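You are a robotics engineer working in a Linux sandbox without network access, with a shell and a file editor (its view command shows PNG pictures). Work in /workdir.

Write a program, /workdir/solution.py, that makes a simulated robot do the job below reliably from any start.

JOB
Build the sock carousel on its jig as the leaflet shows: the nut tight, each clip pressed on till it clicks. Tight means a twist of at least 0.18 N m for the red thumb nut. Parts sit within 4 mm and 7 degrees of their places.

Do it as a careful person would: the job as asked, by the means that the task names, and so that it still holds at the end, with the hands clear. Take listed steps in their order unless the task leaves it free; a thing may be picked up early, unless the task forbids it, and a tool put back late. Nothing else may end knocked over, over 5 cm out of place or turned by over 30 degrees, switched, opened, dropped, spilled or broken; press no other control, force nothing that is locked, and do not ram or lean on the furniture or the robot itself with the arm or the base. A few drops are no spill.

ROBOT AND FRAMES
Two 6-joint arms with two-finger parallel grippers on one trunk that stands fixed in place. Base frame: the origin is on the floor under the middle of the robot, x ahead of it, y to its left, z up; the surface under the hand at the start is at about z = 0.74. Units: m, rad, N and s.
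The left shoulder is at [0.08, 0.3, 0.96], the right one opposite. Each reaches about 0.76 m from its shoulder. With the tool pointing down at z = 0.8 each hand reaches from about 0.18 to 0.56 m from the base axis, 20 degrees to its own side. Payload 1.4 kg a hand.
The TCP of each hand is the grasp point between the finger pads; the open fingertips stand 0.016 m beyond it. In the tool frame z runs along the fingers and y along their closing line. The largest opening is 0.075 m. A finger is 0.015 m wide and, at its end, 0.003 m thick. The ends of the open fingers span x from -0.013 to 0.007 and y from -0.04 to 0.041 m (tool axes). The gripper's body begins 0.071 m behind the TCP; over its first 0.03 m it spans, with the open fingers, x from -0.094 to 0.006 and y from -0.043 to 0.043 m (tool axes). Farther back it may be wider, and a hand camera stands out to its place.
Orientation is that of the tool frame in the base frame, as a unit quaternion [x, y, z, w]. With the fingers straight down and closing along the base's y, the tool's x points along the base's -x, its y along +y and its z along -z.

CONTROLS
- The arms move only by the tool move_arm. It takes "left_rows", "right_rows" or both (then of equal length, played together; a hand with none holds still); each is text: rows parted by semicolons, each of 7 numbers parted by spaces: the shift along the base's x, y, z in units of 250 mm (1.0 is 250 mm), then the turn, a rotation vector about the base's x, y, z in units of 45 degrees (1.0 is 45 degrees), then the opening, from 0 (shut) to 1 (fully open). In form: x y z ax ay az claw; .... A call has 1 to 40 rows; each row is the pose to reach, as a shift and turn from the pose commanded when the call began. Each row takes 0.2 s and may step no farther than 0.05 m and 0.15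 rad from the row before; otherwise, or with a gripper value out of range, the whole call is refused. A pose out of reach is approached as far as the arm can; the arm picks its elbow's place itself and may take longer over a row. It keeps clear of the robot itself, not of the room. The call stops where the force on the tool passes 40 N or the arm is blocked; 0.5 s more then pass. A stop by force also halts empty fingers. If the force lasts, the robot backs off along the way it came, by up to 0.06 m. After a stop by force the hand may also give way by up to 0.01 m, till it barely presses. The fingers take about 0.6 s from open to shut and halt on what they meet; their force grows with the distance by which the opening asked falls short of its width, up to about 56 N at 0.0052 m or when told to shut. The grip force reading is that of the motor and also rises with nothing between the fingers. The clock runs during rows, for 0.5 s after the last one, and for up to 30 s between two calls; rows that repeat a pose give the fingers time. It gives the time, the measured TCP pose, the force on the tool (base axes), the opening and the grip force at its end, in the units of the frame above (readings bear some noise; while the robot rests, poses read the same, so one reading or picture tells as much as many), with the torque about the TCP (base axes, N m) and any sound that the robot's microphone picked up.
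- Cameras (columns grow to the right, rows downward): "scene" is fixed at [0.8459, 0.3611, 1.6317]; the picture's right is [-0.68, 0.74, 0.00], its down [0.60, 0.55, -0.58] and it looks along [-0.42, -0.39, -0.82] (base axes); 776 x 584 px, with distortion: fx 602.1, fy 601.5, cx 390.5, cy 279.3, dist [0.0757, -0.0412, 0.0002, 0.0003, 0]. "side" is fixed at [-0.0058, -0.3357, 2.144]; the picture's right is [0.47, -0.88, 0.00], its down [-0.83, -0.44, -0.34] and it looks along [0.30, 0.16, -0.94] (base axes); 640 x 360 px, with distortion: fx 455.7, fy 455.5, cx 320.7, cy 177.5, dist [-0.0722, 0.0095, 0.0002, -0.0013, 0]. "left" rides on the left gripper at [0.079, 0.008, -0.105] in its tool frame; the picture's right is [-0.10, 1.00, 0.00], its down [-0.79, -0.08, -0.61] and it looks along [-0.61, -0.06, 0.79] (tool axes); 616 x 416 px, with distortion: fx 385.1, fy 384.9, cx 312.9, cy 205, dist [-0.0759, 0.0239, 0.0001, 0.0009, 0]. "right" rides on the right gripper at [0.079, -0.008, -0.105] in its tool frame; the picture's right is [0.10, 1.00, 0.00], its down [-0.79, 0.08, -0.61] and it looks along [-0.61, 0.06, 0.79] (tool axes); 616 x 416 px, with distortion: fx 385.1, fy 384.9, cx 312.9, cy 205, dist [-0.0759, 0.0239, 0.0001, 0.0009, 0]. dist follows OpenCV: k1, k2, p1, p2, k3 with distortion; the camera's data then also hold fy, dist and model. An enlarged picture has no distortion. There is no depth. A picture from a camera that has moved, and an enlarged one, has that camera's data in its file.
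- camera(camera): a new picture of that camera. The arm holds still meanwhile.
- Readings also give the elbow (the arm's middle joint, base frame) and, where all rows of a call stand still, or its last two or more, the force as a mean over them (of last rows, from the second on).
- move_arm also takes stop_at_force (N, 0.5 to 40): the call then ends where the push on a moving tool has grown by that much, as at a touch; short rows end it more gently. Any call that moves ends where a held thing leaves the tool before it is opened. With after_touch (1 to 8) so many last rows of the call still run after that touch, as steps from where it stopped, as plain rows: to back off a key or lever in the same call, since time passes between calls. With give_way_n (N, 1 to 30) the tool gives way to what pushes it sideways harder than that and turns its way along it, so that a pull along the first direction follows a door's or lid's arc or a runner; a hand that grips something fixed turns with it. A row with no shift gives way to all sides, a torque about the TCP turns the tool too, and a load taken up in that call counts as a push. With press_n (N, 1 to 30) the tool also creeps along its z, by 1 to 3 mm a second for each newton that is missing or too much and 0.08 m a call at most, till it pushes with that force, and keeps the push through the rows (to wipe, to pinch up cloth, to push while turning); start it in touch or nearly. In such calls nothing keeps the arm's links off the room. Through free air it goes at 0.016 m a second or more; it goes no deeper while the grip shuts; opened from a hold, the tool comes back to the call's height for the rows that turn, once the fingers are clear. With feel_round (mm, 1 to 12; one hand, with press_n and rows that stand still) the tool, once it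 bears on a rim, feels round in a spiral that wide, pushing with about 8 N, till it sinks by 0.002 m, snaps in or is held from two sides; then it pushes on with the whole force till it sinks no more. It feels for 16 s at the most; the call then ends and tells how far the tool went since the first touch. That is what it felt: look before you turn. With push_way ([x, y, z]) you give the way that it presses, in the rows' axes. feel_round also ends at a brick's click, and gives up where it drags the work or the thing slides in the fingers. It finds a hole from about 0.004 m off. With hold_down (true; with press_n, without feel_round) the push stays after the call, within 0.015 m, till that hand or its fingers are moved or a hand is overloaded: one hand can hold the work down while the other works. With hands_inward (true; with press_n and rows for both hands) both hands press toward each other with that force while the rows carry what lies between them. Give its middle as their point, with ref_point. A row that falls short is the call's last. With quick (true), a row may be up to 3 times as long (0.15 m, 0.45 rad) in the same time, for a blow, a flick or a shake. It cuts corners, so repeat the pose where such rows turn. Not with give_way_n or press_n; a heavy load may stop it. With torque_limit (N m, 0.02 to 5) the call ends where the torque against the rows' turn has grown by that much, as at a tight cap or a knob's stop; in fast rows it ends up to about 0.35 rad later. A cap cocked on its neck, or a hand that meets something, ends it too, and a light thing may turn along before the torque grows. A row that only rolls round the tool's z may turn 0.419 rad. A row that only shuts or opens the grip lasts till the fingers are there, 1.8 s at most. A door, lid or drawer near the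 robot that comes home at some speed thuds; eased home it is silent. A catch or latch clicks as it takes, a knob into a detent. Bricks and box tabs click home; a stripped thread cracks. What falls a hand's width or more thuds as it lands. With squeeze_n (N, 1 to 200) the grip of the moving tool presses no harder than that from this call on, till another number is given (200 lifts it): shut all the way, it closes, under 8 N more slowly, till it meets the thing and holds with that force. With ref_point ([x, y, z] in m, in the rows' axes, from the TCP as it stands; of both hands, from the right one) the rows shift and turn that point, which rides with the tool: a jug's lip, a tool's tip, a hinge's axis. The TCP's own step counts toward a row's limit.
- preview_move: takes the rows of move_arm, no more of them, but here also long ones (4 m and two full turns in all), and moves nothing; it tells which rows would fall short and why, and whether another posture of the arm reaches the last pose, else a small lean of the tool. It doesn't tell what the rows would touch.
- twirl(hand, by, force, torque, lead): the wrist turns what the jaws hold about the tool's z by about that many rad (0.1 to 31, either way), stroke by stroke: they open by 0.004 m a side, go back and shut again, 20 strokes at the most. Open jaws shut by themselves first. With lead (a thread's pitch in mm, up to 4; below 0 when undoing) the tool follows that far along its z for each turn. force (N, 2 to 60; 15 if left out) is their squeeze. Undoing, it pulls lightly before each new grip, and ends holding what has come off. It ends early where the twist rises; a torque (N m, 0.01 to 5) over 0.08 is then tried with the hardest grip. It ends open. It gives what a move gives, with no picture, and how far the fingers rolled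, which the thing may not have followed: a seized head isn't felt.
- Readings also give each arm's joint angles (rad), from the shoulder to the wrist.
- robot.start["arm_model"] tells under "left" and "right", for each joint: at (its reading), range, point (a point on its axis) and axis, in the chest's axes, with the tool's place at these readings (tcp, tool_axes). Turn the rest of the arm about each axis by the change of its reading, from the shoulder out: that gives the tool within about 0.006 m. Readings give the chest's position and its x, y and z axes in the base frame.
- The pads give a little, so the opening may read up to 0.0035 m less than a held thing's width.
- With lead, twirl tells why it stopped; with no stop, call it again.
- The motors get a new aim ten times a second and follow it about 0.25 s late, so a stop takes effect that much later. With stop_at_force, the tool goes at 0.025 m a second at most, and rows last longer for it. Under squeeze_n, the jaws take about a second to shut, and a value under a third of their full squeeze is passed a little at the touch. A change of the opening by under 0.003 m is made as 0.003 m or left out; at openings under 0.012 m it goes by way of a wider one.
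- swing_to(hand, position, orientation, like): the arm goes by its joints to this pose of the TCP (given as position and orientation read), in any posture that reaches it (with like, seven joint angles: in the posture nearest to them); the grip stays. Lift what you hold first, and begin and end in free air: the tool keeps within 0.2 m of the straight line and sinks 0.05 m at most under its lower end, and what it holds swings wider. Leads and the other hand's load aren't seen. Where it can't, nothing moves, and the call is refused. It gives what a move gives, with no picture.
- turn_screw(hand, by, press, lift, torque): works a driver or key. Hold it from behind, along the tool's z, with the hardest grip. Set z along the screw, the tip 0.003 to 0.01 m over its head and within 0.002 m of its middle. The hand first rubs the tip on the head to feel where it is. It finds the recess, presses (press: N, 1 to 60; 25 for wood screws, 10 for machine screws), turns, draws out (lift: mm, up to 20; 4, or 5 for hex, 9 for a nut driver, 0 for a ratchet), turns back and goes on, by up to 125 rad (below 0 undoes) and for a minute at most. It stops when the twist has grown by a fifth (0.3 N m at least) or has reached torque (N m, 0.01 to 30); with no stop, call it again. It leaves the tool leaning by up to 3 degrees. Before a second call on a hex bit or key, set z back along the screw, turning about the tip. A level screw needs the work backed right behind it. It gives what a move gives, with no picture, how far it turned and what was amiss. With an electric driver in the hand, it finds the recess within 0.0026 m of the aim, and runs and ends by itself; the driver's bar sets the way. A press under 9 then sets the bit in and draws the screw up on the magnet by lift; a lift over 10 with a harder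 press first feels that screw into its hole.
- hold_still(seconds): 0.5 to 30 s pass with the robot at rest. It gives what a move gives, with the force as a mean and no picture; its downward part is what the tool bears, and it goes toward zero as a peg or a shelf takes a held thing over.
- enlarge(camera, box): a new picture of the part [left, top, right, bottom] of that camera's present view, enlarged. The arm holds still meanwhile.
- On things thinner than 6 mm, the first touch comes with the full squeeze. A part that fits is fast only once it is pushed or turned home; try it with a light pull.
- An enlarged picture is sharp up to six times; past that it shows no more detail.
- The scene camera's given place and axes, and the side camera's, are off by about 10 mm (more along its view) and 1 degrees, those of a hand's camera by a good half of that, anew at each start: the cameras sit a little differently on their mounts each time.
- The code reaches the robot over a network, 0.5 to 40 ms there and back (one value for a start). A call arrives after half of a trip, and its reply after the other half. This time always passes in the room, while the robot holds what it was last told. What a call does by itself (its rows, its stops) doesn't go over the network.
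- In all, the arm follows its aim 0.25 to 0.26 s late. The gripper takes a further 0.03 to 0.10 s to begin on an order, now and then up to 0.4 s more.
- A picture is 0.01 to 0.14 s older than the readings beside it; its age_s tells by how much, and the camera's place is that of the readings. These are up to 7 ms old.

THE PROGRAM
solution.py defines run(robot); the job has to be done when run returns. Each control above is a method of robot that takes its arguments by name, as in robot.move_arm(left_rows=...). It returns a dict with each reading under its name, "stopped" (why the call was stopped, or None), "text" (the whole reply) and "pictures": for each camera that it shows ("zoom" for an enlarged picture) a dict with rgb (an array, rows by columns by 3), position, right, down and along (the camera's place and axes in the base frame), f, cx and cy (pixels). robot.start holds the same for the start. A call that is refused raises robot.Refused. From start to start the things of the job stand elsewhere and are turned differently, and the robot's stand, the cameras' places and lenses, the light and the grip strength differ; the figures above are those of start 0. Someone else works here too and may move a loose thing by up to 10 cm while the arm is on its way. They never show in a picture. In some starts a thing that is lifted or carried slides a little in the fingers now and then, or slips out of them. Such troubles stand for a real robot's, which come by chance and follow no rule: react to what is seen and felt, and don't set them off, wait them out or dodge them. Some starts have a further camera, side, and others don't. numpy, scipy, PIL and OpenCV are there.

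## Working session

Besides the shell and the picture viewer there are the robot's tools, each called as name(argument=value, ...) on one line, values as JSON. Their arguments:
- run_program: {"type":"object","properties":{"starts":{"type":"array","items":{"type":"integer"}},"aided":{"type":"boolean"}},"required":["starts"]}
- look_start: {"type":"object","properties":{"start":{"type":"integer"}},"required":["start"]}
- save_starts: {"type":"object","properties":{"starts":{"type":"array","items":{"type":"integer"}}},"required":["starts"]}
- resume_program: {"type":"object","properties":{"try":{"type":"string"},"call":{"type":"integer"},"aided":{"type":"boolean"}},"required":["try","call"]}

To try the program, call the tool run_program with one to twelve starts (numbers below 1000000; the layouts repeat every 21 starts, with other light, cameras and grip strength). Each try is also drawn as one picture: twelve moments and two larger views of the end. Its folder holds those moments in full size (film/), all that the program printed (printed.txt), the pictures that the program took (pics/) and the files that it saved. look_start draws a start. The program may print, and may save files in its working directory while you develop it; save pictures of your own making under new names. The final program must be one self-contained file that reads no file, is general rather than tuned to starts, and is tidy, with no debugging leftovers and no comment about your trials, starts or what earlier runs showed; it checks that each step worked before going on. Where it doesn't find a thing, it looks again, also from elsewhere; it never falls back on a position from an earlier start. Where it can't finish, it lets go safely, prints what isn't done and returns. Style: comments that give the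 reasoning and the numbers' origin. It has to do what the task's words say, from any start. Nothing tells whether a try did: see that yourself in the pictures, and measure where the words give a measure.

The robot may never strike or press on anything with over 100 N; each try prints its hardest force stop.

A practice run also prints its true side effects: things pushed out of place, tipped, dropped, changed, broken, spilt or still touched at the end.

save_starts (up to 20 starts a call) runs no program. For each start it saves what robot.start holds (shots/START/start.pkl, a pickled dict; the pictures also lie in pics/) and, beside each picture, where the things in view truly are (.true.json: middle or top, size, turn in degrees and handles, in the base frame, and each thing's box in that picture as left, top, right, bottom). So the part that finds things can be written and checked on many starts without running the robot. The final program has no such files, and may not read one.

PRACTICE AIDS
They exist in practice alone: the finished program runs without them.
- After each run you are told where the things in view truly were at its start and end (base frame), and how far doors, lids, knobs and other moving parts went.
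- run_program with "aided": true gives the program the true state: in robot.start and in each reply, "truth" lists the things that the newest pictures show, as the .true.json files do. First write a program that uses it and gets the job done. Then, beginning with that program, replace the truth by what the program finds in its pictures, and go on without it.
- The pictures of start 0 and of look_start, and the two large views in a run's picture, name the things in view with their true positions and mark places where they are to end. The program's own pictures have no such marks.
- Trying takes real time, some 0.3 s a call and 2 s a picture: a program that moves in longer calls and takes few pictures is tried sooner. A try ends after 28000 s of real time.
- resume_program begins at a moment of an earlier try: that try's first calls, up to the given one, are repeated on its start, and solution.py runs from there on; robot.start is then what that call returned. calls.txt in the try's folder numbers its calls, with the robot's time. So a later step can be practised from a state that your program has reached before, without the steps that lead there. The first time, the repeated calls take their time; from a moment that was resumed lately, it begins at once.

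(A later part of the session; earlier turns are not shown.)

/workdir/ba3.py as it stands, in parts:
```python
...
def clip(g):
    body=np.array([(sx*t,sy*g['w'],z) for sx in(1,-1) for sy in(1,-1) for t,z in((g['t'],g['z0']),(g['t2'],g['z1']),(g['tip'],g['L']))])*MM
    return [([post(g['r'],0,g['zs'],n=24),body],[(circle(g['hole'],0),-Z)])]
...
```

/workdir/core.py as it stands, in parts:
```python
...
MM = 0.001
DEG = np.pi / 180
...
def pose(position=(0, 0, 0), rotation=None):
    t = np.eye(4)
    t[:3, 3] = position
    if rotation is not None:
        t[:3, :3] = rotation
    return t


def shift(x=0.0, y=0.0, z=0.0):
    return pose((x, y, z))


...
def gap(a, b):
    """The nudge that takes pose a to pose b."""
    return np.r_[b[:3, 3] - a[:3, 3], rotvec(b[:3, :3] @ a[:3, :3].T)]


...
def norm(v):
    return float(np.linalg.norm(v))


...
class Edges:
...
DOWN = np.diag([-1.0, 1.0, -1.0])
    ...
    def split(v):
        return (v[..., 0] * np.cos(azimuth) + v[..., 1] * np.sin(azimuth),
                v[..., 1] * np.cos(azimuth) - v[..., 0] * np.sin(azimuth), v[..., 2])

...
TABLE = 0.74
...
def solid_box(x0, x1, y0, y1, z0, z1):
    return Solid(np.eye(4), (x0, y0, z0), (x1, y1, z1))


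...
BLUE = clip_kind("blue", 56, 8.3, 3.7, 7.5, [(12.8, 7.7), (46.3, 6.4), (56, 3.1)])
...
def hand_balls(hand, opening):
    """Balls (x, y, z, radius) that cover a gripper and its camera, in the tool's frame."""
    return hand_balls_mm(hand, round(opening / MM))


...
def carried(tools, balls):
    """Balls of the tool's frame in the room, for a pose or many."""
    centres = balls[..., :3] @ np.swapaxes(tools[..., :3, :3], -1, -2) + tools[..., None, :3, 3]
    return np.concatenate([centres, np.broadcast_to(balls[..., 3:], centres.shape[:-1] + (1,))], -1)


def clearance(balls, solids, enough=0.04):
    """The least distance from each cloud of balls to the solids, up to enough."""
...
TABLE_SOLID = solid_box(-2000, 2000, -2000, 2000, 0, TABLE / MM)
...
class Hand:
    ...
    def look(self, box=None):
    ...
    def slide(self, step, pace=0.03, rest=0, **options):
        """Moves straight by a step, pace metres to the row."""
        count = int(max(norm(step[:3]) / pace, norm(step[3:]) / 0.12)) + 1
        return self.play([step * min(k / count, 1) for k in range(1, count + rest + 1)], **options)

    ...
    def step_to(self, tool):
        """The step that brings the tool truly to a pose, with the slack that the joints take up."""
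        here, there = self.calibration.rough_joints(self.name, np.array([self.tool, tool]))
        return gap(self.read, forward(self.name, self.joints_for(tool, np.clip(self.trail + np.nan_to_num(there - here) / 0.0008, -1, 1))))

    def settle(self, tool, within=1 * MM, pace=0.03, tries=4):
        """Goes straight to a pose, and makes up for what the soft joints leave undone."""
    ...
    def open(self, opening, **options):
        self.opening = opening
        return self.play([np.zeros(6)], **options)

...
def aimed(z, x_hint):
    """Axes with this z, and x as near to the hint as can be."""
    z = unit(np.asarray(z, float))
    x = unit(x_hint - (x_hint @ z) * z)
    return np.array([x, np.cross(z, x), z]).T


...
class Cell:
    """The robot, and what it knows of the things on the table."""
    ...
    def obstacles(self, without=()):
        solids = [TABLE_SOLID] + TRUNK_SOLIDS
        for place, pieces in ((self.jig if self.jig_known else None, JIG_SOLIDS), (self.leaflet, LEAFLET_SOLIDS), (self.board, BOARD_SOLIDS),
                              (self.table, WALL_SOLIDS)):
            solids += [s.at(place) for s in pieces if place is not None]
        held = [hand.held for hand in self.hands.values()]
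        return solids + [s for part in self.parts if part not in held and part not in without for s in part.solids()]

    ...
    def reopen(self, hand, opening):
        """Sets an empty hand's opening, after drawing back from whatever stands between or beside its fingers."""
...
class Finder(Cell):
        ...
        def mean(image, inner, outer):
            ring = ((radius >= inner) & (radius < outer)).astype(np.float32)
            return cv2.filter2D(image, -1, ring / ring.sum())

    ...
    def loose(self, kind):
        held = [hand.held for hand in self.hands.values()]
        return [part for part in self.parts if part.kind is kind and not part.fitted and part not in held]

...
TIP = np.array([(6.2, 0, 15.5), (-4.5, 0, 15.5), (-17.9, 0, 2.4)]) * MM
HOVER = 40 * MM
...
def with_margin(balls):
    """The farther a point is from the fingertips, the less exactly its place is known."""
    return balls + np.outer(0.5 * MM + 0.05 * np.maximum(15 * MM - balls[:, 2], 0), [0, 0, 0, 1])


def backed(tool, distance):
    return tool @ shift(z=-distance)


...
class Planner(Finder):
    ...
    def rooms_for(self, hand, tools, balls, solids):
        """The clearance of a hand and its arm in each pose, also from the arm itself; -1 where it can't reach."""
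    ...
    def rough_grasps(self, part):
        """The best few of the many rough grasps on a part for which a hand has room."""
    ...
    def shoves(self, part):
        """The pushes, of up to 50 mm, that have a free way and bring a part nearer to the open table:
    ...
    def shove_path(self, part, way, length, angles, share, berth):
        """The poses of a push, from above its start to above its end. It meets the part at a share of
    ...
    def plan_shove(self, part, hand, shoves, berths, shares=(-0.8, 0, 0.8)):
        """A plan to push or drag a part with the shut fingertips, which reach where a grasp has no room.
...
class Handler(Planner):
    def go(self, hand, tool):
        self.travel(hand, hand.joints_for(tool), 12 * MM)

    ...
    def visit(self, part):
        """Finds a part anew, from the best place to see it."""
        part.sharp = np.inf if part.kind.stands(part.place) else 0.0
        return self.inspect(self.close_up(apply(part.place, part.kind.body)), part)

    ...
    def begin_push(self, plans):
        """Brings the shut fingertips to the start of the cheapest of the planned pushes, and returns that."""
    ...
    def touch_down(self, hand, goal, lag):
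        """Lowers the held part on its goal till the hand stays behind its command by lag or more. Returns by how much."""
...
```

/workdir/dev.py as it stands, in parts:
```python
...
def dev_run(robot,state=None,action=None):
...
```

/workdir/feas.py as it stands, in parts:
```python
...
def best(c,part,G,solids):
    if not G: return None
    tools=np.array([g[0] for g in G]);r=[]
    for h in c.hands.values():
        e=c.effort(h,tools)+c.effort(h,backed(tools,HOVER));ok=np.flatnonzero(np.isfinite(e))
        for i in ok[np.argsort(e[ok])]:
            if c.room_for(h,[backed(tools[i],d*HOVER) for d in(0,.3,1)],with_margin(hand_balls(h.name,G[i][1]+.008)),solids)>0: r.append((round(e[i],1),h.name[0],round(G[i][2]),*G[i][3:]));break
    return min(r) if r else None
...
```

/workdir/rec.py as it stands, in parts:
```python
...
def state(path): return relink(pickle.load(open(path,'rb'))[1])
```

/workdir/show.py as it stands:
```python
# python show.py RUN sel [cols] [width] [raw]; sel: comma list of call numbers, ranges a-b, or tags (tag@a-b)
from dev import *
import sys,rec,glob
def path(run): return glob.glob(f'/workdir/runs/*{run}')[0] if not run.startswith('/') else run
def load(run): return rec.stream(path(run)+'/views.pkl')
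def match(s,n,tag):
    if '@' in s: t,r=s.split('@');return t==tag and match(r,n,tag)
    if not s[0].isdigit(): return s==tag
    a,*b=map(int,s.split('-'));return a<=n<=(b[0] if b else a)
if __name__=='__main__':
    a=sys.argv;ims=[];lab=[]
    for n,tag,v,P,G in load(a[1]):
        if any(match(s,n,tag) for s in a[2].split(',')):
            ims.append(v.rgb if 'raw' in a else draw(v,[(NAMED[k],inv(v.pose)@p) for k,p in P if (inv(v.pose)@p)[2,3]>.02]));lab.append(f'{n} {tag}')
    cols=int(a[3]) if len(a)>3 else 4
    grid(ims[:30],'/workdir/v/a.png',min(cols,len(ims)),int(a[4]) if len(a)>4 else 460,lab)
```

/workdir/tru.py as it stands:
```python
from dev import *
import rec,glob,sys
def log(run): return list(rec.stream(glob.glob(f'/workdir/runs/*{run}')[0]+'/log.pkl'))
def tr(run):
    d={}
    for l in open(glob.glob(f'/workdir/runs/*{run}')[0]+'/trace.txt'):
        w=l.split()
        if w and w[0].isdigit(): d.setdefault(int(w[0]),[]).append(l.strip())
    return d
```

```bash
cd /workdir && ls runs/033_start60 | head -40; ls runs/033_start60/film; cat ms.py; sed -n 1,60p src/40_arm.py
```

```text
calls.txt
end.pkl
film
film.png
log.pkl
pics
printed.txt
solution.py
state0.pkl
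state116.pkl
state140.pkl
state178.pkl
state203.pkl
state233.pkl
state253.pkl
state299.pkl
state374.pkl
state383.pkl
state422.pkl
state481.pkl
state536.pkl
state598.pkl
state661.pkl
state681.pkl
state721.pkl
state758.pkl
state794.pkl
state868.pkl
state873.pkl
state878.pkl
state881.pkl
state911.pkl
state914.pkl
state917.pkl
state920.pkl
state924.pkl
state927.pkl
trace.txt
trouble873.pkl
trouble878.pkl
00_0s.png
01_52s.png
02_98s.png
03_150s.png
04_240s.png
05_372s.png
06_579s.png
07_758s.png
08_935s.png
09_1095s.png
10_1359s.png
11_1662s.png
# python ms.py cols width [raw] RUN:sel RUN:sel ...
from show import *
a=sys.argv;ims=[];lab=[]
for spec in a[3:]:
    if spec=='raw': continue
    r,sel=spec.split(':')
    for n,tag,v,P,G in load(r):
        if any(match(s,n,tag) for s in sel.split(',')):
            ims.append(v.rgb if 'raw' in a else draw(v,[(NAMED[k],inv(v.pose)@p) for k,p in P if (inv(v.pose)@p)[2,3]>.02]));lab.append(f'{r[-2:]} {n} {tag}')
grid(ims[:30],'/workdir/v/a.png',min(int(a[1]),len(ims)),int(a[2]),lab)


# ---------------------------------------------------------------- the arms and their calibration

SIDE = {"left": 1, "right": -1}
# Joint ranges, link lengths and offsets are those of robot.start["arm_model"].
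LOW = np.array([-2.583, -1.536, 0.035, -1.536, 0.035, -2.059])
HIGH = np.array([3.019, 2.059, 3.054, 1.536, 3.107, 2.059])
UPRIGHT = np.array([0, 0, 1, 1, 1, 0]) * np.pi / 2
UPPER_ARM, FOREARM, FOREARM_KINK = 0.264, np.hypot(0.245, 0.06), np.arctan2(0.06, 0.245)
WRIST, TOOL_LENGTH, TOOL_OFFSET = 0.074, 0.1663, 0.044
DOWN = np.diag([-1.0, 1.0, -1.0])
# A hand's camera in its tool frame, as the pictures' data give it.
MOUNT = {"left": twist(np.array([78.75, 7.95, -105.1, -495.8, -547.0, 1602.3]) * MM),
         "right": twist(np.array([79.4, -8.1, -104.8, -534.2, -484.0, 1415.9]) * MM)}


def arm_base(hand):
    return np.array([0.06, 0.3 * SIDE[hand], 0.96])


def chain(hand, q):
    """The tool's pose, and a point on each joint's axis and that axis, at joint angles q."""
    s = SIDE[hand]
    out = np.array([np.cos(q[0]), -s * np.sin(q[0]), 0])
    side = np.array([-out[1], out[0], 0])

    def lean(angle):
        return np.sin(angle) * out + np.cos(angle) * Z

    pitch = q[1] + q[2] + q[3]
    ahead, wrist_axis = lean(pitch), lean(pitch - np.pi / 2)
    shoulder = arm_base(hand) + 0.02 * out
    elbow = shoulder + UPPER_ARM * lean(q[1])
    knuckle = elbow + FOREARM * lean(q[1] + q[2] - FOREARM_KINK)
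    wrist = knuckle + WRIST * ahead
    swing, roll = s * (q[4] - np.pi / 2), -s * q[5]
    z = np.cos(swing) * ahead + np.sin(swing) * side
    across = np.cos(swing) * side - np.sin(swing) * ahead
    x = -np.cos(roll) * wrist_axis + np.sin(roll) * across
    y = np.sin(roll) * wrist_axis + np.cos(roll) * across
    tool = pose(wrist + TOOL_LENGTH * z + TOOL_OFFSET * x, np.array([x, y, z]).T)
    return (tool, np.array([arm_base(hand), shoulder, elbow, knuckle, wrist, wrist]),
            np.array([-s * Z, side, side, side, s * wrist_axis, -s * z]))


def forward(hand, q):
    return chain(hand, q)[0]


def inverse(hand, tool):
    """The joint angles for a tool pose, or for many, elbow up; NaN where the arm is too short."""
    s = SIDE[hand]
    x, z = tool[..., :3, 0], tool[..., :3, 2]
    wrist = tool[..., :3, 3] - TOOL_LENGTH * z - TOOL_OFFSET * x - arm_base(hand)
    azimuth = np.arctan2(wrist[..., 1], wrist[..., 0])

    def split(v):
        return (v[..., 0] * np.cos(azimuth) + v[..., 1] * np.sin(azimuth),
                v[..., 1] * np.cos(azimuth) - v[..., 0] * np.sin(azimuth), v[..., 2])
```

View /workdir/runs/033_start60/film.png

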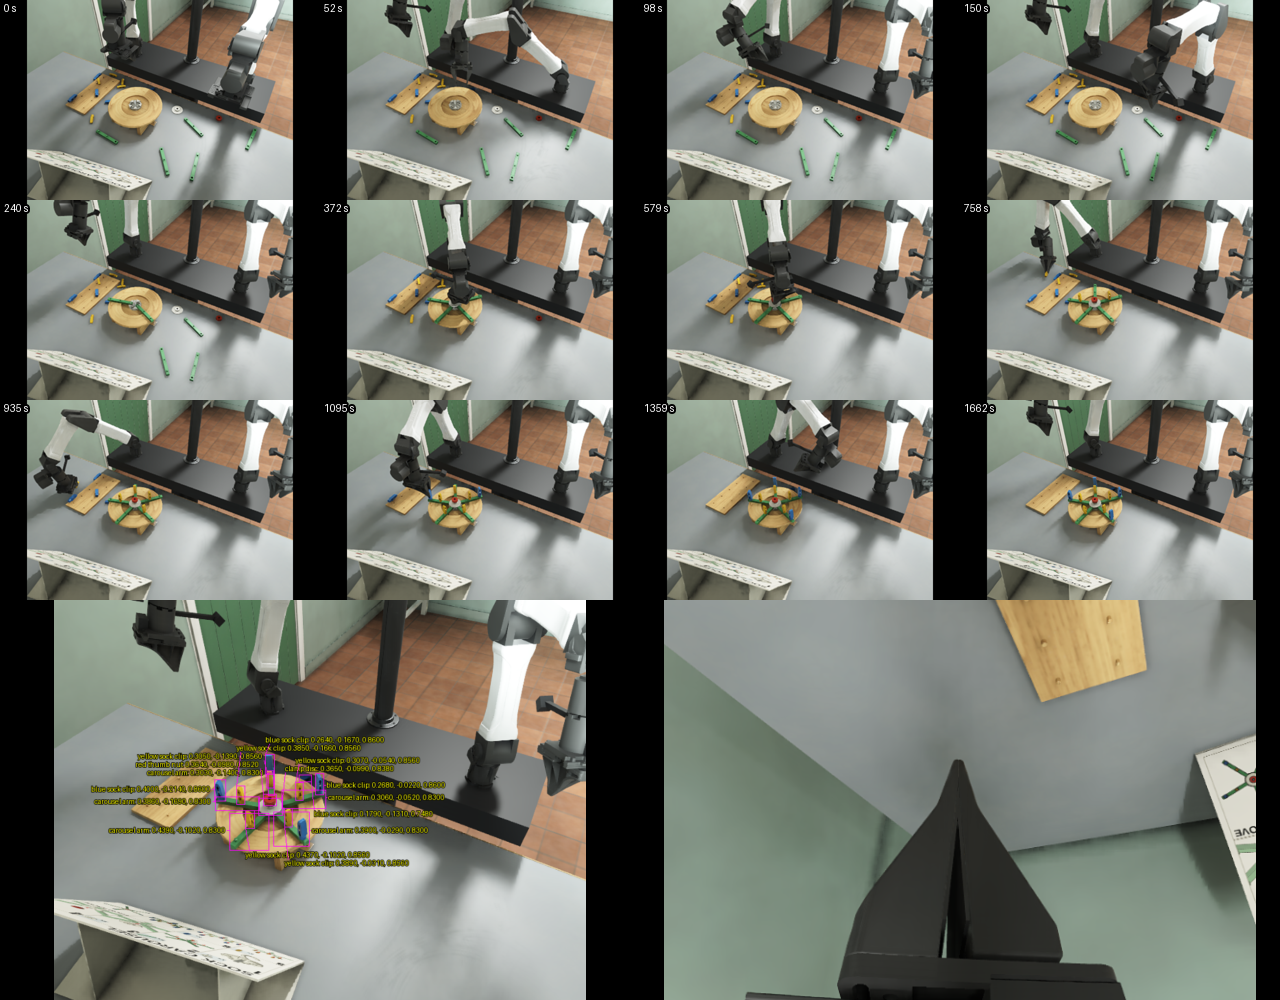

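```bash
cd /workdir && sed -n 884,903p runs/033_start60/calls.txt | cut -c1-260; python - <<'E'
from tru import *
L=log('033_start60')
for n,name,kw,o in L:
    if 886<=n<=903 and 'right_position' in o and name=='move_arm': print(n,np.round(o['right_position'],4),o['right_wrist_force'],o['right_joint angles'],o['text'][:300] if n in(890,902) else '')
E
```

```text
884 1359.0 s enlarge
885 1386.1 s move_arm
886 1388.8 s move_arm
887 1389.6 s move_arm
888 1390.5 s move_arm
889 1391.7 s move_arm
890 1393.0 s move_arm
891 1393.9 s move_arm
892 1395.8 s move_arm
893 1395.8 s camera
894 1402.8 s move_arm
895 1402.8 s camera
896 1403.0 s enlarge
897 1425.7 s move_arm
898 1426.6 s move_arm
899 1427.5 s move_arm
900 1428.3 s move_arm
901 1429.4 s move_arm
902 1431.4 s move_arm
903 1432.4 s move_arm
886 [ 0.216 -0.178  0.807] [-0.5, 0.4, 2.6] [-0.127, 0.464, 0.0, 2.576, 0.52, 0.853, 1.232] 
887 [ 0.21  -0.16   0.788] [0.5, -2.1, 2.3] [-0.03, 0.539, 0.0, 2.611, 0.347, 0.82, 1.344] 
888 [ 0.207 -0.15   0.779] [0.1, -0.4, 0.7] [0.021, 0.578, 0.0, 2.634, 0.241, 0.805, 1.41] 
889 [ 0.206 -0.149  0.775] [-0.5, -2.5, 10.4] [0.023, 0.611, 0.0, 2.634, 0.211, 0.792, 1.412] 
890 [ 0.206 -0.153  0.779] [-0.6, -0.8, -0.6] [-0.016, 0.632, 0.0, 2.602, 0.293, 0.775, 1.349] time: 1393.0
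left_position: [0.2536, 0.4311, 1.0504]
left_orientation: [-0.294, 0.941, 0.046, 0.159]
left_wrist_force: [0.1, 0.6, -0.9]
left_torque: [0.01, 0.01, 0.02]
left_grip_width: 0.0
left_gripper_force: 43.7
left_joint angles: [-0.6, -0.244, 0.0, 1.751, 1.302, 1.567, 0.007]
left_elbow: [0.024,
891 [ 0.216 -0.182  0.804] [-0.3, 1.8, 0.0] [-0.157, 0.543, 0.0, 2.532, 0.565, 0.84, 1.175] 
892 [ 0.225 -0.231  0.905] [-0.9, -0.6, -1.5] [-0.082, 0.34, 0.0, 2.079, 1.346, 1.223, 0.675] 
894 [ 0.243 -0.156  0.987] [0.9, 0.1, 1.7] [0.188, -0.113, 0.0, 2.039, 1.4, 1.159, 1.674] 
897 [ 0.215 -0.177  0.808] [0.1, 0.9, 1.7] [-0.117, 0.469, 0.0, 2.564, 0.553, 0.855, 1.276] 
898 [ 0.211 -0.157  0.787] [-0.5, 0.9, 2.8] [-0.021, 0.553, 0.0, 2.609, 0.344, 0.813, 1.396] 
899 [ 0.208 -0.151  0.777] [0.5, -0.2, 0.8] [0.012, 0.599, 0.0, 2.62, 0.26, 0.799, 1.435] 
900 [ 0.206 -0.15   0.777] [0.7, -0.4, -0.1] [0.019, 0.602, 0.0, 2.625, 0.255, 0.796, 1.44] 
901 [ 0.206 -0.15   0.775] [0.2, -2.3, 5.7] [0.016, 0.613, 0.0, 2.625, 0.243, 0.796, 1.44] 
902 [ 0.21  -0.172  0.78 ] [0.8, -0.8, 0.7] [-0.117, 0.654, 0.0, 2.562, 0.405, 0.812, 1.257] time: 1431.4
left_position: [0.2536, 0.431, 1.0503]
left_orientation: [-0.294, 0.941, 0.046, 0.159]
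left_wrist_force: [-0.1, 1.1, 0.2]
left_torque: [-0.01, 0.03, 0.0]
left_grip_width: 0.0
left_gripper_force: 43.5
left_joint angles: [-0.599, -0.244, 0.0, 1.751, 1.302, 1.567, 0.007]
left_elbow: [0.024
903 [ 0.219 -0.202  0.805] [-0.7, 0.7, -1.6] [-0.257, 0.572, 0.0, 2.487, 0.661, 0.887, 1.101] 
```

```bash
cd /workdir && cat > a2.py <<'E'
from dev import *
import rec,time,sys
Cell.trace=lambda *a:None
import glob
st=sorted(int(f.split('state')[1][:-4]) for f in glob.glob('runs/033_start60/state*.pkl'))
c=rec.state(f'runs/033_start60/state{st[int(sys.argv[1])]}.pkl')
e=rec.state('runs/033_start60/trouble873.pkl');q=e.loose(BLUE)[0]
p=min(c.loose(BLUE),key=lambda p:norm(p.middle-q.middle));print(p.middle,q.middle);p.place=q.place
t=time.time()
g=c.rough_grasps(p);print('rough',len(g),time.time()-t)
sh=np.array(list(c.shoves(p)));print(sh.round(3))
for b in ((.008,.035),(0,0)):
  for h in c.hands.values():
    s=c.plan_shove(p,h,sh,b)
    print(b,h.name,s and (round(s.cost,2),(s.shift/MM).round(),(s.path[2][:3,3]/MM).round(),s.path[2][:3,2].round(2),s.path[2][:3,0].round(2),c.rooms_for(h,s.path,with_margin(hand_balls(h.name,0)),c.obstacles([p])).round(4)),time.time()-t)
E
OMP_NUM_THREADS=1 python a2.py 1
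```

```text
[ 0.182 -0.131  0.748] [ 0.182 -0.132  0.747]
rough 0 0.6120913028717041
[[ 1.     0.     0.     0.03   0.015]
 [-0.174 -0.985  0.     0.05   0.029]
 [ 0.174 -0.985  0.     0.05   0.042]
 [ 0.5   -0.866  0.     0.05   0.05 ]
 [ 0.766 -0.643  0.     0.05   0.048]
 [ 0.94  -0.342  0.     0.04   0.031]]
(0.008, 0.035) left None 3.982713460922241
(0.008, 0.035) right None 7.826077938079834
(0, 0) left None 10.913602590560913
(0, 0) right (np.float64(1.25), array([ 22., -38.,   0.]), array([ 204., -143.,  776.]), array([-0.24,  0.23, -0.94]), array([-0.08,  0.96,  0.26]), array([0.013, 0.004, 0.001, 0.001, 0.003, 0.017])) 15.11721158027649
```

```bash
cd /workdir && cat > a3.py <<'E'
from dev import *
import rec,time,sys,glob,core
Cell.trace=lambda *a:None
st=sorted(int(f.split('state')[1][:-4]) for f in glob.glob('runs/033_start60/state*.pkl'))
c=rec.state(f'runs/033_start60/state{st[int(sys.argv[1])]}.pkl')
e=rec.state('runs/033_start60/trouble873.pkl');q=e.loose(BLUE)[0]
p=min(c.loose(BLUE),key=lambda p:norm(p.middle-q.middle))
solids=c.obstacles([p])[1:];rng=np.random.default_rng(0)
def tools(xy,A):
    R=Rotation.from_euler('ZYZ',A).as_matrix()@DOWN
    T=np.tile(np.eye(4),(len(A),1,1));T[:,:3,:3]=R
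    T[:,:3,3]=np.r_[xy,0]-R@TIP[:2].mean(0)
    low=(T[:,2:3,:3]@TIP.T)[:,0].min(1)+T[:,2,3]-np.abs(R[:,2,1])*.003
    T[:,2,3]+=TABLE+float(sys.argv[3])*MM-low
    return T
for h in [c.hands[sys.argv[2]]]:
    balls=hand_balls(h.name,0)[::2]
    print('      ',*[f'{x*1000:12.0f}' for x in np.arange(.15,.231,.01)])
    for y in np.arange(-.07,-.21,-.015):
        row=[]
        for x in np.arange(.15,.231,.01):
            A=rng.uniform([-4,0,-4],[4,1.3,4],(1500,3))
            for s in (.3,.15,.07,.03,.01):
                T=tools((x,y),A);r=c.rooms_for(h,T,balls,solids)
                r=np.minimum(r,clearance(carried(T,balls[balls[:,2]<-.02]),[TABLE_SOLID]))
                b=np.argsort(-r)[:10];k=b[0];best=(r[k],A[k,1])
                A=np.vstack([A[b],*(A[b]+s*rng.normal(size=(20,10,3)))])
            row.append(f'{best[0]*1000:7.1f}({best[1]/DEG:3.0f})')
        print(f'{y*1000:6.0f}',*row,flush=True)
E
(OMP_NUM_THREADS=1 python a3.py 1 right 6 > /tmp/r.txt &) ; OMP_NUM_THREADS=1 python a3.py 1 left 6; sleep 5; cat /tmp/r.txt
```

```text
                150          160          170          180          190          200          210          220          230
   -70    -1.9( 36)    -1.9( 36)     0.9( 55)     2.2( 48)     2.2( 54)     3.7( 33)     3.8( 41)     3.3( 47)     2.6( 52)
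   -85    -3.0( 43)    -2.7( 55)    -1.3( 52)     0.3( 54)     1.5( 28)     2.8( 36)     2.1( 42)     0.8( 42)    -1.7( 39)
  -100    -3.6( 46)    -3.8( 58)    -2.7( 56)    -2.0( 16)     0.6( 29)     1.2( 34)     0.6( 45)    -0.7( 40)    -3.2( 13)
  -115    -1.0( 39)    -5.9( 51)    -3.7( 57)    -2.0( 29)     0.3( 29)     0.6( 27)     0.7( -7)    -1.1( 11)    -2.0( 14)
  -130    -0.4( 40)    -3.8( 36)    -4.9( 56)    -2.0( 16)     1.8( 13)     2.4(  6)     2.2( -6)     1.5(  8)    -0.7( 12)
  -145     1.0( 40)    -1.4( 34)    -4.0( 31)    -1.9( 17)     1.9( 15)     4.4(  7)     3.4(  1)     1.6(  7)     1.5( 11)
  -160     0.2( 42)    -3.4( 42)     0.2( 30)    -1.8( 19)     2.0( 16)     5.3( 10)     6.3(  3)     5.1(  4)     4.6(  9)
  -175     4.1( 42)     2.2( 35)     2.4( 30)     2.4( 25)     3.8( 20)     5.6( 10)     8.5(  6)     7.5(  4)     6.8(  9)
  -190     5.1( 45)     5.0( 36)     5.0( 31)     5.2( 26)     6.4( 22)     7.3( 20)     9.4( 11)    10.9(  8)     9.6(  8)
  -205     6.3( 46)     7.5( 40)     2.8( 39)     5.6( 29)     8.1( 24)     9.1( 16)    11.4( 14)    13.4( 12)    13.5( 11)
                150          160          170          180          190          200          210          220          230
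   -70    -1.7( 36)     2.0( 40)     4.8( 40)     3.1( 46)     3.2( 41)     2.1( 33)     3.4(-18)     4.1( 23)     3.5( 28)
   -85    -2.9( 42)    -1.0( 41)     2.4( 43)     2.8( 41)     2.2( 40)     0.6( 35)     1.0(-10)     1.9( 35)     0.2( 31)
  -100    -2.8( 38)    -2.5( 40)    -1.1( 48)    -1.8( 40)     0.7( 28)     1.2( 38)     0.4( 45)    -0.4( 50)    -2.3( 36)
  -115    -3.3( 36)    -0.2( 68)    -1.1( 57)     0.3( 54)     1.4( 29)     2.6( 35)     2.1( 43)     1.0( 47)    -0.1( 52)
  -130    -2.2( 68)    -1.4( 33)     2.3( 67)     2.1( 39)     5.4( 40)     6.6( 39)     5.0( 38)     6.8( 37)     5.3( 38)
  -145    -1.2( 35)    -1.7( 41)     2.9( 38)     6.3( 41)     9.4( 38)    11.2( 53)     5.7( 49)    11.0( 34)     9.2( 35)
  -160     2.7( 66)     2.6( 40)     6.5( 38)    10.2( 35)    12.4( 33)    13.2( 31)    13.5( 29)    13.3(-28)    12.0( 29)
  -175     5.4( 66)     6.9( 64)     9.5( 35)    12.9( 33)    16.1( 34)    16.8( 43)    18.4( 27)    18.0( 26)    17.2( 24)
  -190     5.8( 52)     9.3( 50)    13.1( 47)    17.1( 31)    20.7( 31)    21.6( 29)    22.7( 25)    23.1( 23)    22.5( 22)
  -205     9.7( 64)    12.8( 45)    17.1( 40)    19.7( 33)    24.4( 30)    26.3( 37)    26.9( 35)    28.0( 34)    28.0( 34)
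```

```bash
cd /workdir && grep -n " step " runs/033_start60/trace.txt | head -22 | cut -c1-60 | tr '\n' ';'; cat > a2.py <<'E'
from dev import *
import rec,time,sys,core
Cell.trace=lambda *a:None
import glob
for n in sys.argv[2:]:
  c=rec.state(f'runs/033_start60/state{n}.pkl')
  e=rec.state('runs/033_start60/trouble873.pkl');q=e.loose(BLUE)[0]
  p=min(c.loose(BLUE),key=lambda p:norm(p.middle-q.middle));p.place=q.place
  t=time.time();k=float(sys.argv[1])
  core.with_margin=lambda b:b+k*np.outer(0.5 * MM + 0.05 * np.maximum(15 * MM - b[:, 2], 0), [0, 0, 0, 1])
  g=c.rough_grasps(p);print(n,'rough',len(g),time.time()-t)
  sh=np.array(list(c.shoves(p)))
  for b in ((.004,.025),)*3:
    for h in [c.hands['right']]:
      s=c.plan_shove(p,h,sh,b)
      print(b,h.name,s and (round(s.cost,2),(s.shift/MM).round(),(s.path[2][:3,3]/MM).round(),s.path[2][:3,2].round(2),s.path[2][:3,0].round(2),c.rooms_for(h,s.path,hand_balls(h.name,0),c.obstacles([p])).round(4)),round(time.time()-t))
E
(OMP_NUM_THREADS=1 python a2.py 0.4 116 661 868 >/tmp/r.txt &); OMP_NUM_THREADS=1 python a2.py 0 116 661 868; sleep 5; echo; cat /tmp/r.txt
```

```text
1:0 step fit 5 x arm sim 0 wall 0 cpu 1;30:116 step fit 4 x arm sim 201 wall 270 cpu 19;43:140 step fit 3 x arm sim 235 wall 330 cpu 20;68:178 step fit 2 x arm sim 282 wall 421 cpu 22;81:203 step fit 1 x arm sim 316 wall 475 cpu 24;100:233 step fit 1 x clamp disc sim 356 wall 542 cpu 26;111:253 step fit 1 x thumb nut sim 375 wall 575 cpu 27;128:299 step tighten the nut sim 432 wall 673 cpu 29;150:374 step check the arms and clips sim 613 wall 976 cpu 3;161:383 step fit 5 x yellow clip sim 622 wall 990 cpu 31;185:422 step fit 4 x yellow clip sim 663 wall 1059 cpu 33;215:481 step fit 3 x yellow clip sim 735 wall 1172 cpu 42;242:536 step fit 2 x yellow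 clip sim 807 wall 1284 cpu 52;276:598 step fit 1 x yellow clip sim 895 wall 1417 cpu 66;310:661 step check the arms and clips sim 974 wall 1542 cpu ;330:681 step fit 5 x blue clip sim 1003 wall 1583 cpu 81;352:721 step fit 4 x blue clip sim 1051 wall 1664 cpu 82;373:758 step fit 3 x blue clip sim 1102 wall 1752 cpu 90;395:794 step fit 2 x blue clip sim 1152 wall 1844 cpu 99;434:868 step fit 1 x blue clip sim 1248 wall 2012 cpu 112;438:873 step fit 1 x blue clip sim 1262 wall 2063 cpu 140;442:878 step fit 1 x blue clip sim 1297 wall 2135 cpu 167;116 rough 0 0.9442203044891357
(0.004, 0.025) right None 5
(0.004, 0.025) right None 9
(0.004, 0.025) right None 13
661 rough 0 0.8911669254302979
(0.004, 0.025) right None 6
(0.004, 0.025) right None 11
(0.004, 0.025) right None 15
868 rough 0 0.888087272644043
(0.004, 0.025) right None 6
(0.004, 0.025) right None 11
(0.004, 0.025) right None 16

116 rough 0 0.7128012180328369
(0.004, 0.025) right None 5
(0.004, 0.025) right None 9
(0.004, 0.025) right None 13
661 rough 0 0.7161886692047119
(0.004, 0.025) right None 6
(0.004, 0.025) right None 11
(0.004, 0.025) right None 15
868 rough 0 0.7499527931213379
(0.004, 0.025) right None 6
(0.004, 0.025) right None 11
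(0.004, 0.025) right None 16
```

```bash
cd /workdir && cat > solution.py <<'E'
import sys,os
os.environ['OMP_NUM_THREADS']='1'
sys.path.insert(0,'/workdir')
from dev import *
import core
def action(c):
    p=min(c.loose(BLUE),key=lambda p:norm(p.middle-[.182,-.132,.747]))
    core.with_margin=lambda b:b+0.5*np.outer(0.5 * MM + 0.05 * np.maximum(15 * MM - b[:, 2], 0), [0, 0, 0, 1])
    for v in range(3):
        c.visit(p)
        sh=np.array(list(c.shoves(p)));sh[:,3]=np.minimum(sh[:,3],.03)
        plan=c.begin_push(c.plan_shove(p,c.hands['right'],sh,(0,0),(-.45,0,.4)) for _ in range(2))
        hand,start,end=plan.hand,plan.path[2],plan.path[4];hand.grip=np.eye(4)
        c.trace('pre',hand.look(),[(BLUE.shape,p.place)],gap(start,hand.tool)[:3]/MM,hand.force)
        lag=c.touch_down(hand,shift(z=-3*MM)@start,(2.5,2.5,4)[v]*MM)
        c.trace('down',hand.look(),[(BLUE.shape,p.place)],lag/MM,gap(start,hand.tool)[:3]/MM,hand.force)
        for k in range(4):
            step=hand.step_to(pose(plan.shift/4)@hand.tool)
            hand.slide(step,4*MM,**(dict(press_n=3,push_way=[0,0,-1]) if v==1 else {}))
            c.trace('drag',hand.look(),[(BLUE.shape,p.place)],gap(start,hand.tool)[:3]/MM,hand.force)
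        hand.settle(backed(hand.tool,HOVER),5*MM,.015,3)
    c.visit(p)
def run(robot):
    dev_run(robot,'/workdir/runs/033_start60/state116.pkl',action)
E
```

```text
(no output)
```

resume_program(try="033_start60", call=116, aided=true)

```text
start 60: the program ran to its end; ended at 283 s after 65 calls; force stops 0; side effects: none; picture: runs/034_start60/film.png
truly, at the start (base frame, m): carousel arm middle [0.514, 0.142, 0.75], turned 42.0 degrees; carousel arm middle [0.538, -0.144, 0.75], turned -93.0 degrees; carousel arm middle [0.293, 0.174, 0.75], turned -115.0 degrees; carousel arm middle [0.227, 0.423, 0.75], turned -3.0 degrees; carousel arm middle [0.472, 0.26, 0.75], turned -169.0 degrees; clamp disc middle [0.232, 0.059, 0.746], turned 35.0 degrees; red thumb nut middle [0.187, 0.261, 0.748], turned -128.0 degrees; yellow sock clip middle [0.492, -0.275, 0.746], turned 35.0 degrees; yellow sock clip middle [0.199, -0.31, 0.746], turned 33.0 degrees; yellow sock clip middle [0.234, -0.292, 0.746], turned 133.0 degrees; yellow sock clip middle [0.175, -0.397, 0.746], turned 97.0 degrees; yellow sock clip middle [0.272, -0.421, 0.758], turned 50.0 degrees; blue sock clip middle [0.347, -0.368, 0.76], turned -139.0 degrees; blue sock clip middle [0.18, -0.132, 0.748], turned 160.0 degrees; blue sock clip middle [0.358, -0.269, 0.748], turned -62.0 degrees; blue sock clip middle [0.441, -0.45, 0.76], turned -173.0 degrees
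truly, at the end (base frame, m): carousel arm middle [0.514, 0.142, 0.75], turned 42.0 degrees; carousel arm middle [0.385, -0.172, 0.83], turned -75.0 degrees; carousel arm middle [0.293, 0.174, 0.75], turned -115.0 degrees; carousel arm middle [0.227, 0.423, 0.75], turned -3.0 degrees; carousel arm middle [0.472, 0.26, 0.75], turned -169.0 degrees; clamp disc middle [0.232, 0.059, 0.746], turned 35.0 degrees; red thumb nut middle [0.187, 0.261, 0.748], turned -128.0 degrees; yellow sock clip middle [0.492, -0.275, 0.746], turned 35.0 degrees; yellow sock clip middle [0.199, -0.31, 0.746], turned 33.0 degrees; yellow sock clip middle [0.234, -0.292, 0.746], turned 133.0 degrees; yellow sock clip middle [0.175, -0.397, 0.746], turned 97.0 degrees; yellow sock clip middle [0.272, -0.421, 0.758], turned 50.0 degrees; blue sock clip middle [0.347, -0.368, 0.76], turned -139.0 degrees; blue sock clip middle [0.182, -0.129, 0.748], turned 169.0 degrees; blue sock clip middle [0.358, -0.269, 0.748], turned -62.0 degrees; blue sock clip middle [0.441, -0.45, 0.76], turned -173.0 degrees
[1, 0, 0, 0, 0] 181 calls, wall 134 cpu 26 []
```

```bash
cd /workdir && cut -c1-160 runs/034_start60/trace.txt; python ms.py 4 400 034_start60:pre,down,drag
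```

```text
119 seen [4, 1, 1, 5, 5]
120 pin [56. 23. 42. 10.] 1.0 1.0 [ 181.8 -131.9  748.9] -3.387
120 shove right True -0.09 [ 191.3 -137.1  776.4] [  4.6 -25.9   0. ] [-0.4  0.3 -0.9]
125 pre [-0.2 -0.5  0.2] [ 0.2 -0.8  0.9]
127 down 2.819 [-0.3 -0.6 -3.7] [-1.1 -1.4  5.7]
129 drag [ 0.2 -1.6 -3.8] [-1.8  2.4  7.5]
131 drag [ 3.4 -5.9 -4. ] [-0.1  3.1  5.1]
133 drag [  5.4 -13.7  -4.2] [-1.4  2.6  3.9]
135 drag [  7.4 -17.5  -4.5] [-1.7  4.4  6. ]
139 seen [4, 1, 1, 5, 5]
140 pin [62. 27. 43. 20.] 1.0 1.0 [ 181.9 -129.5  748.2] -3.078
140 shove right True -0.065 [ 195.  -135.9  776.9] [  5.  -28.4   0. ] [-0.3  0.3 -0.9]
146 pre [-0.4 -0.5 -0.3] [0.1 0.8 0.3]
148 down 2.506 [-0.1  0.4 -4. ] [ 1.4 -0.4  3.1]
150 drag [-0.5 -4.2 -4.7] [-1.5  0.9  4.8]
152 drag [ 0.3 -9.6 -5.6] [-1.9  3.4  4.2]
154 drag [  5.8 -16.7  -6.4] [1.4 2.2 2.3]
156 drag [  6.8 -21.4  -6.7] [-2.1  3.6  4.6]
160 seen [4, 1, 1, 5, 5]
161 pin [70. 26. 44. 15.] 1.0 1.0 [ 182.5 -129.3  746.6] -2.67
161 shove right True 0.749 [ 196.1 -137.8  775.3] [  4.9 -27.9   0. ] [-0.3  0.4 -0.9]
167 pre [-1.4  0.2 -0.2] [-0.1 -0.3  0.9]
169 down 5.404 [-0.4  1.1 -2.6] [ 0.7 -2.8 10. ]
171 drag [ 0.4 -1.3 -2.9] [-1.   2.4  6.8]
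173 drag [ 1.5 -6.1 -2.6] [0.  2.2 6.3]
175 drag [  3.3 -11.8  -3.2] [-3.5  4.2  9.3]
177 drag [  3.4 -27.3  -7.4] [ 0.6 -0.1  0.5]
180 seen [4, 1, 1, 5, 5]
181 pin [65. 27. 38. 20.] 1.0 1.0 [ 183.7 -128.3  749.2] -3.064
```

View /workdir/v/a.png

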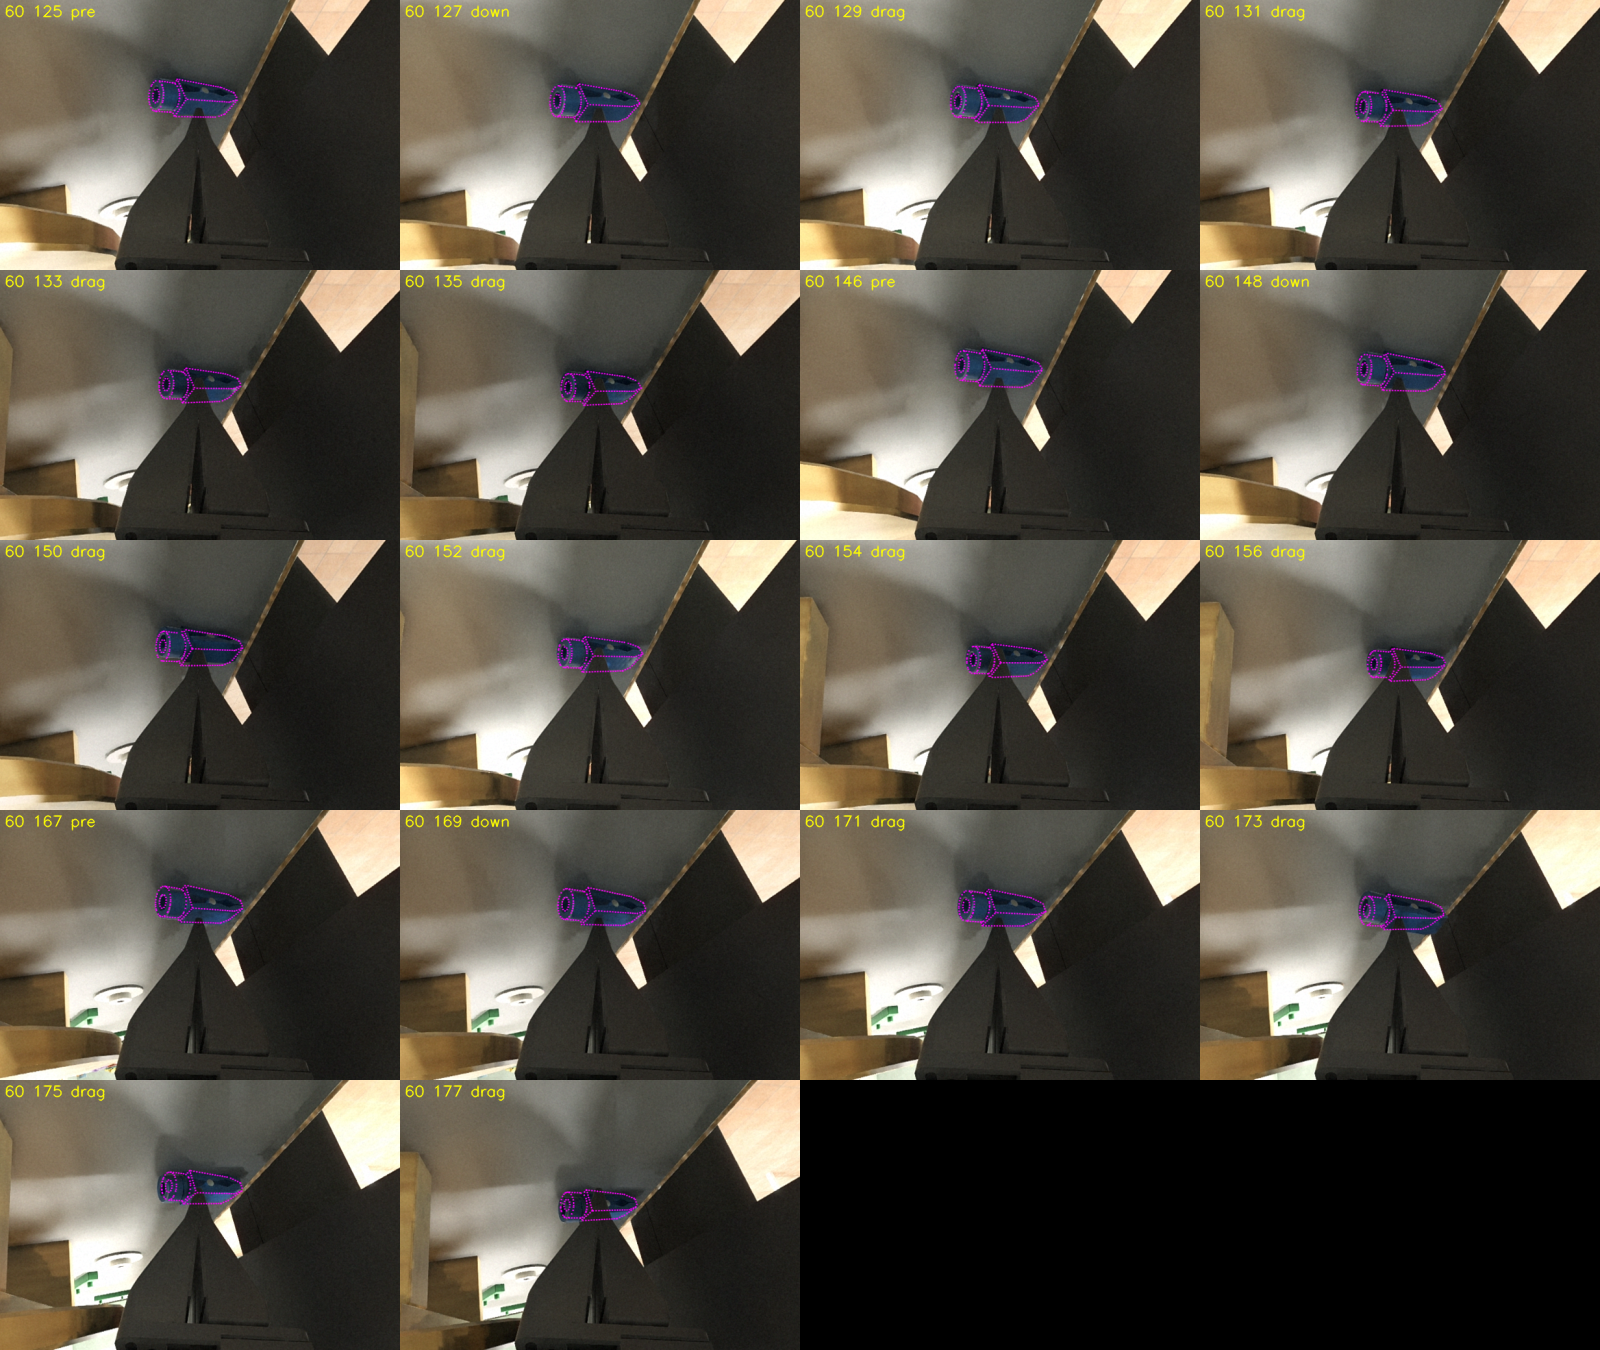

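```bash
cd /workdir && cat > a4.py <<'E'
from dev import *
import rec,time,sys,core
Cell.trace=lambda *a:None
def search(self,part,hand,shoves,berths,shares,balls,N=3000):
        solids=self.obstacles([part])
        low, high = np.array([(0, len(shoves) - 0.01), (0.5, 1), (-4, 4), (0, 70 * DEG), (-4, 4), shares[::2], berths]).T
        tries = self.random.uniform(low, high, (N, 7))
        for spread in (0.08, 0.05, 0.03, 0.02, 0.01,.01, 0.005,.005, 0.003,.002):
            pushes, some = shoves[tries[:, 0].astype(int)], balls[::4] if spread > 0.01 else balls
            paths = np.array([self.shove_path(part, push[:3], push[3] * t[1], t[2:5], *t[5:]) for push, t in zip(pushes, tries)])
            r1=self.rooms_for(hand, paths, some, solids);r2=clearance(carried(paths[:, :3], some), part.solids())
            rooms = np.minimum(r1.min(axis=1),r2 .min(axis=1))
            costs = -rooms
            best = np.argsort(costs)[:25]
            k, shifts = best[0], pushes[:, :3] * pushes[:, 3:4] * tries[:, 1:2];t=tries[k]
            varied = tries[best] + spread * (high - low) * self.random.normal(size=(16, 25, 7))
            tries = np.vstack([tries[best], *np.clip(varied, low, high)])
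        P=paths[k]
        print(hand.name,(r1[k]/MM).round(1),(r2[k]/MM).round(1),(shifts[k]/MM).round(),'share,berth',t[5:].round(3),(P[2][:3,3]/MM).round(),P[2][:3,2].round(2),P[2][:3,0].round(2),flush=True)
for n in sys.argv[1:]:
  c=rec.state(f'runs/033_start60/state{n}.pkl')
  e=rec.state('runs/033_start60/trouble873.pkl');q=e.loose(BLUE)[0]
  p=min(c.loose(BLUE),key=lambda p:norm(p.middle-q.middle));p.place=q.place
  sh=np.array(list(c.shoves(p)));print(n)
  for h in c.hands.values():
    for sh_ in ((-.9,0,-.5),(-.5,0,0),(0,0,.9)):
      search(c,p,h,sh,(.004,.025),sh_,hand_balls(h.name,0))
E
(OMP_NUM_THREADS=1 python a4.py 868 >/tmp/r.txt &); OMP_NUM_THREADS=1 python a4.py 116; sleep 5; echo; cat /tmp/r.txt
```

```text
116
left [ 4.5 -0.  -2.  -1.9  0.1 10.1] [29.5  4.4 -1.8] [  5. -28.   0.] share,berth [-0.748  0.009] [ 201. -120.  759.] [-0.16 -0.08 -0.98] [-0.18  0.98 -0.05]
left [ 6.3 -0.8 -2.8 -2.8 -2.8  8.1] [30.6  4.7 -2.6] [  7. -40.   0.] share,berth [-0.5    0.006] [ 196. -119.  759.] [-0.23 -0.19 -0.96] [-0.01  0.98 -0.2 ]
left [ 4.4 -7.6 -8.1 -8.1 -8.   3.6] [31.5  8.4 -0. ] [ -8. -47.   0.] share,berth [0.   0.01] [ 191. -111.  758.] [-0.29 -0.11 -0.95] [-0.33  0.94 -0.  ]
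right [ 4.1  0.3 -1.4 -1.2  2.7 11.7] [23.4  0.4 -1.3] [  7. -40.   0.] share,berth [-0.9    0.007] [ 205. -129.  760.] [-0.14  0.38 -0.92] [-0.   -0.92 -0.38]
right [ 6.  -0.3 -3.1 -3.1 -3.  12.6] [25.   0.5 -0.7] [  6. -36.   0.] share,berth [-0.497  0.007] [ 196. -123.  759.] [-0.23  0.23 -0.95] [-0.   -0.97 -0.24]
right [ 5.  -7.6 -8.  -7.2 -5.4 13.5] [12.8 -1.2 -0.6] [  7. -42.   0.] share,berth [0.141 0.011] [ 180. -120.  758.] [-0.33  0.71 -0.62] [-0.21 -0.7  -0.68]

868
left [ 3.5 -5.4 -5.9 -5.2 -5.7 -3.1] [37.4 11.7  3.2] [ -5. -31.   0.] share,berth [-0.655  0.008] [ 205. -114.  760.] [-0.16 -0.44 -0.89] [-0.    0.9  -0.44]
left [-8.8 -8.7 -5.  -5.5 -8.8 -8.5] [36.7 13.1  4.4] [ -5. -30.   0.] share,berth [-0.492  0.013] [ 202. -111.  759.] [-0.19 -0.26 -0.95] [ 0.03  0.96 -0.27]
left [ 3.1 -3.8 -9.  -9.  -9.  -8.1] [40.  23.  14.2] [ -7. -40.   0.] share,berth [0.003 0.022] [193. -97. 759.] [-0.31 -0.31 -0.9 ] [-0.    0.95 -0.32]
right [-2.  -3.  -3.4 -3.4 -3.4  6.8] [17.  -2.9 -3.7] [  9. -49.   0.] share,berth [-0.892  0.015] [ 204. -126.  758.] [-0.17  0.63 -0.75] [0.15 0.77 0.62]
```

```bash
cd /workdir && cat > solution.py <<'E'
import sys,os
os.environ['OMP_NUM_THREADS']='1'
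sys.path.insert(0,'/workdir')
from dev import *
import core
def T(p,z,x): return pose(np.array(p)*MM,aimed(z,np.array(x,float)))
def action(c):
    h=c.hands['right'];c.reopen(h,0.0);out=[]
    shelf=[solid_box(-90,165,-437,437,817,880)]
    for t in (T([215,-190,765],[-.14,.38,-.92],[0,-.92,-.38]),T([215,-190,765],[-.23,.23,-.95],[0,-.97,-.24]),T([215,-190,765],[-.17,.63,-.75],[.15,.77,.62]),T([225,-200,765],[0,.2,-1],[0,-1,0]),T([215,-200,765],[-.4,.3,-.85],[-.3,-1,0])):
        c.go(h,backed(t,.05));h.settle(t,2*MM)
        rows='; '.join(f'{-k*MM/.25:.6f} 0 0 0 0 0 0' for k in range(1,40))
        r=h.robot.preview_move(right_rows=rows)
        cl=[clearance(carried(shift(-k*MM)@h.read,h.balls()),shelf)/MM for k in range(0,40,4)]
        c.trace('pre',None,gap(h.read,h.tool)/([MM]*3+[DEG]*3),np.array(cl),r['text'][:600])
        out.append((h.read,h.tool,r['text']))
        h.settle(backed(t,.05),5*MM)
    pickle.dump(out,open('out.pkl','wb'))
def run(robot):
    dev_run(robot,'/workdir/runs/033_start60/state116.pkl',action)
E
```

```text
(no output)
```

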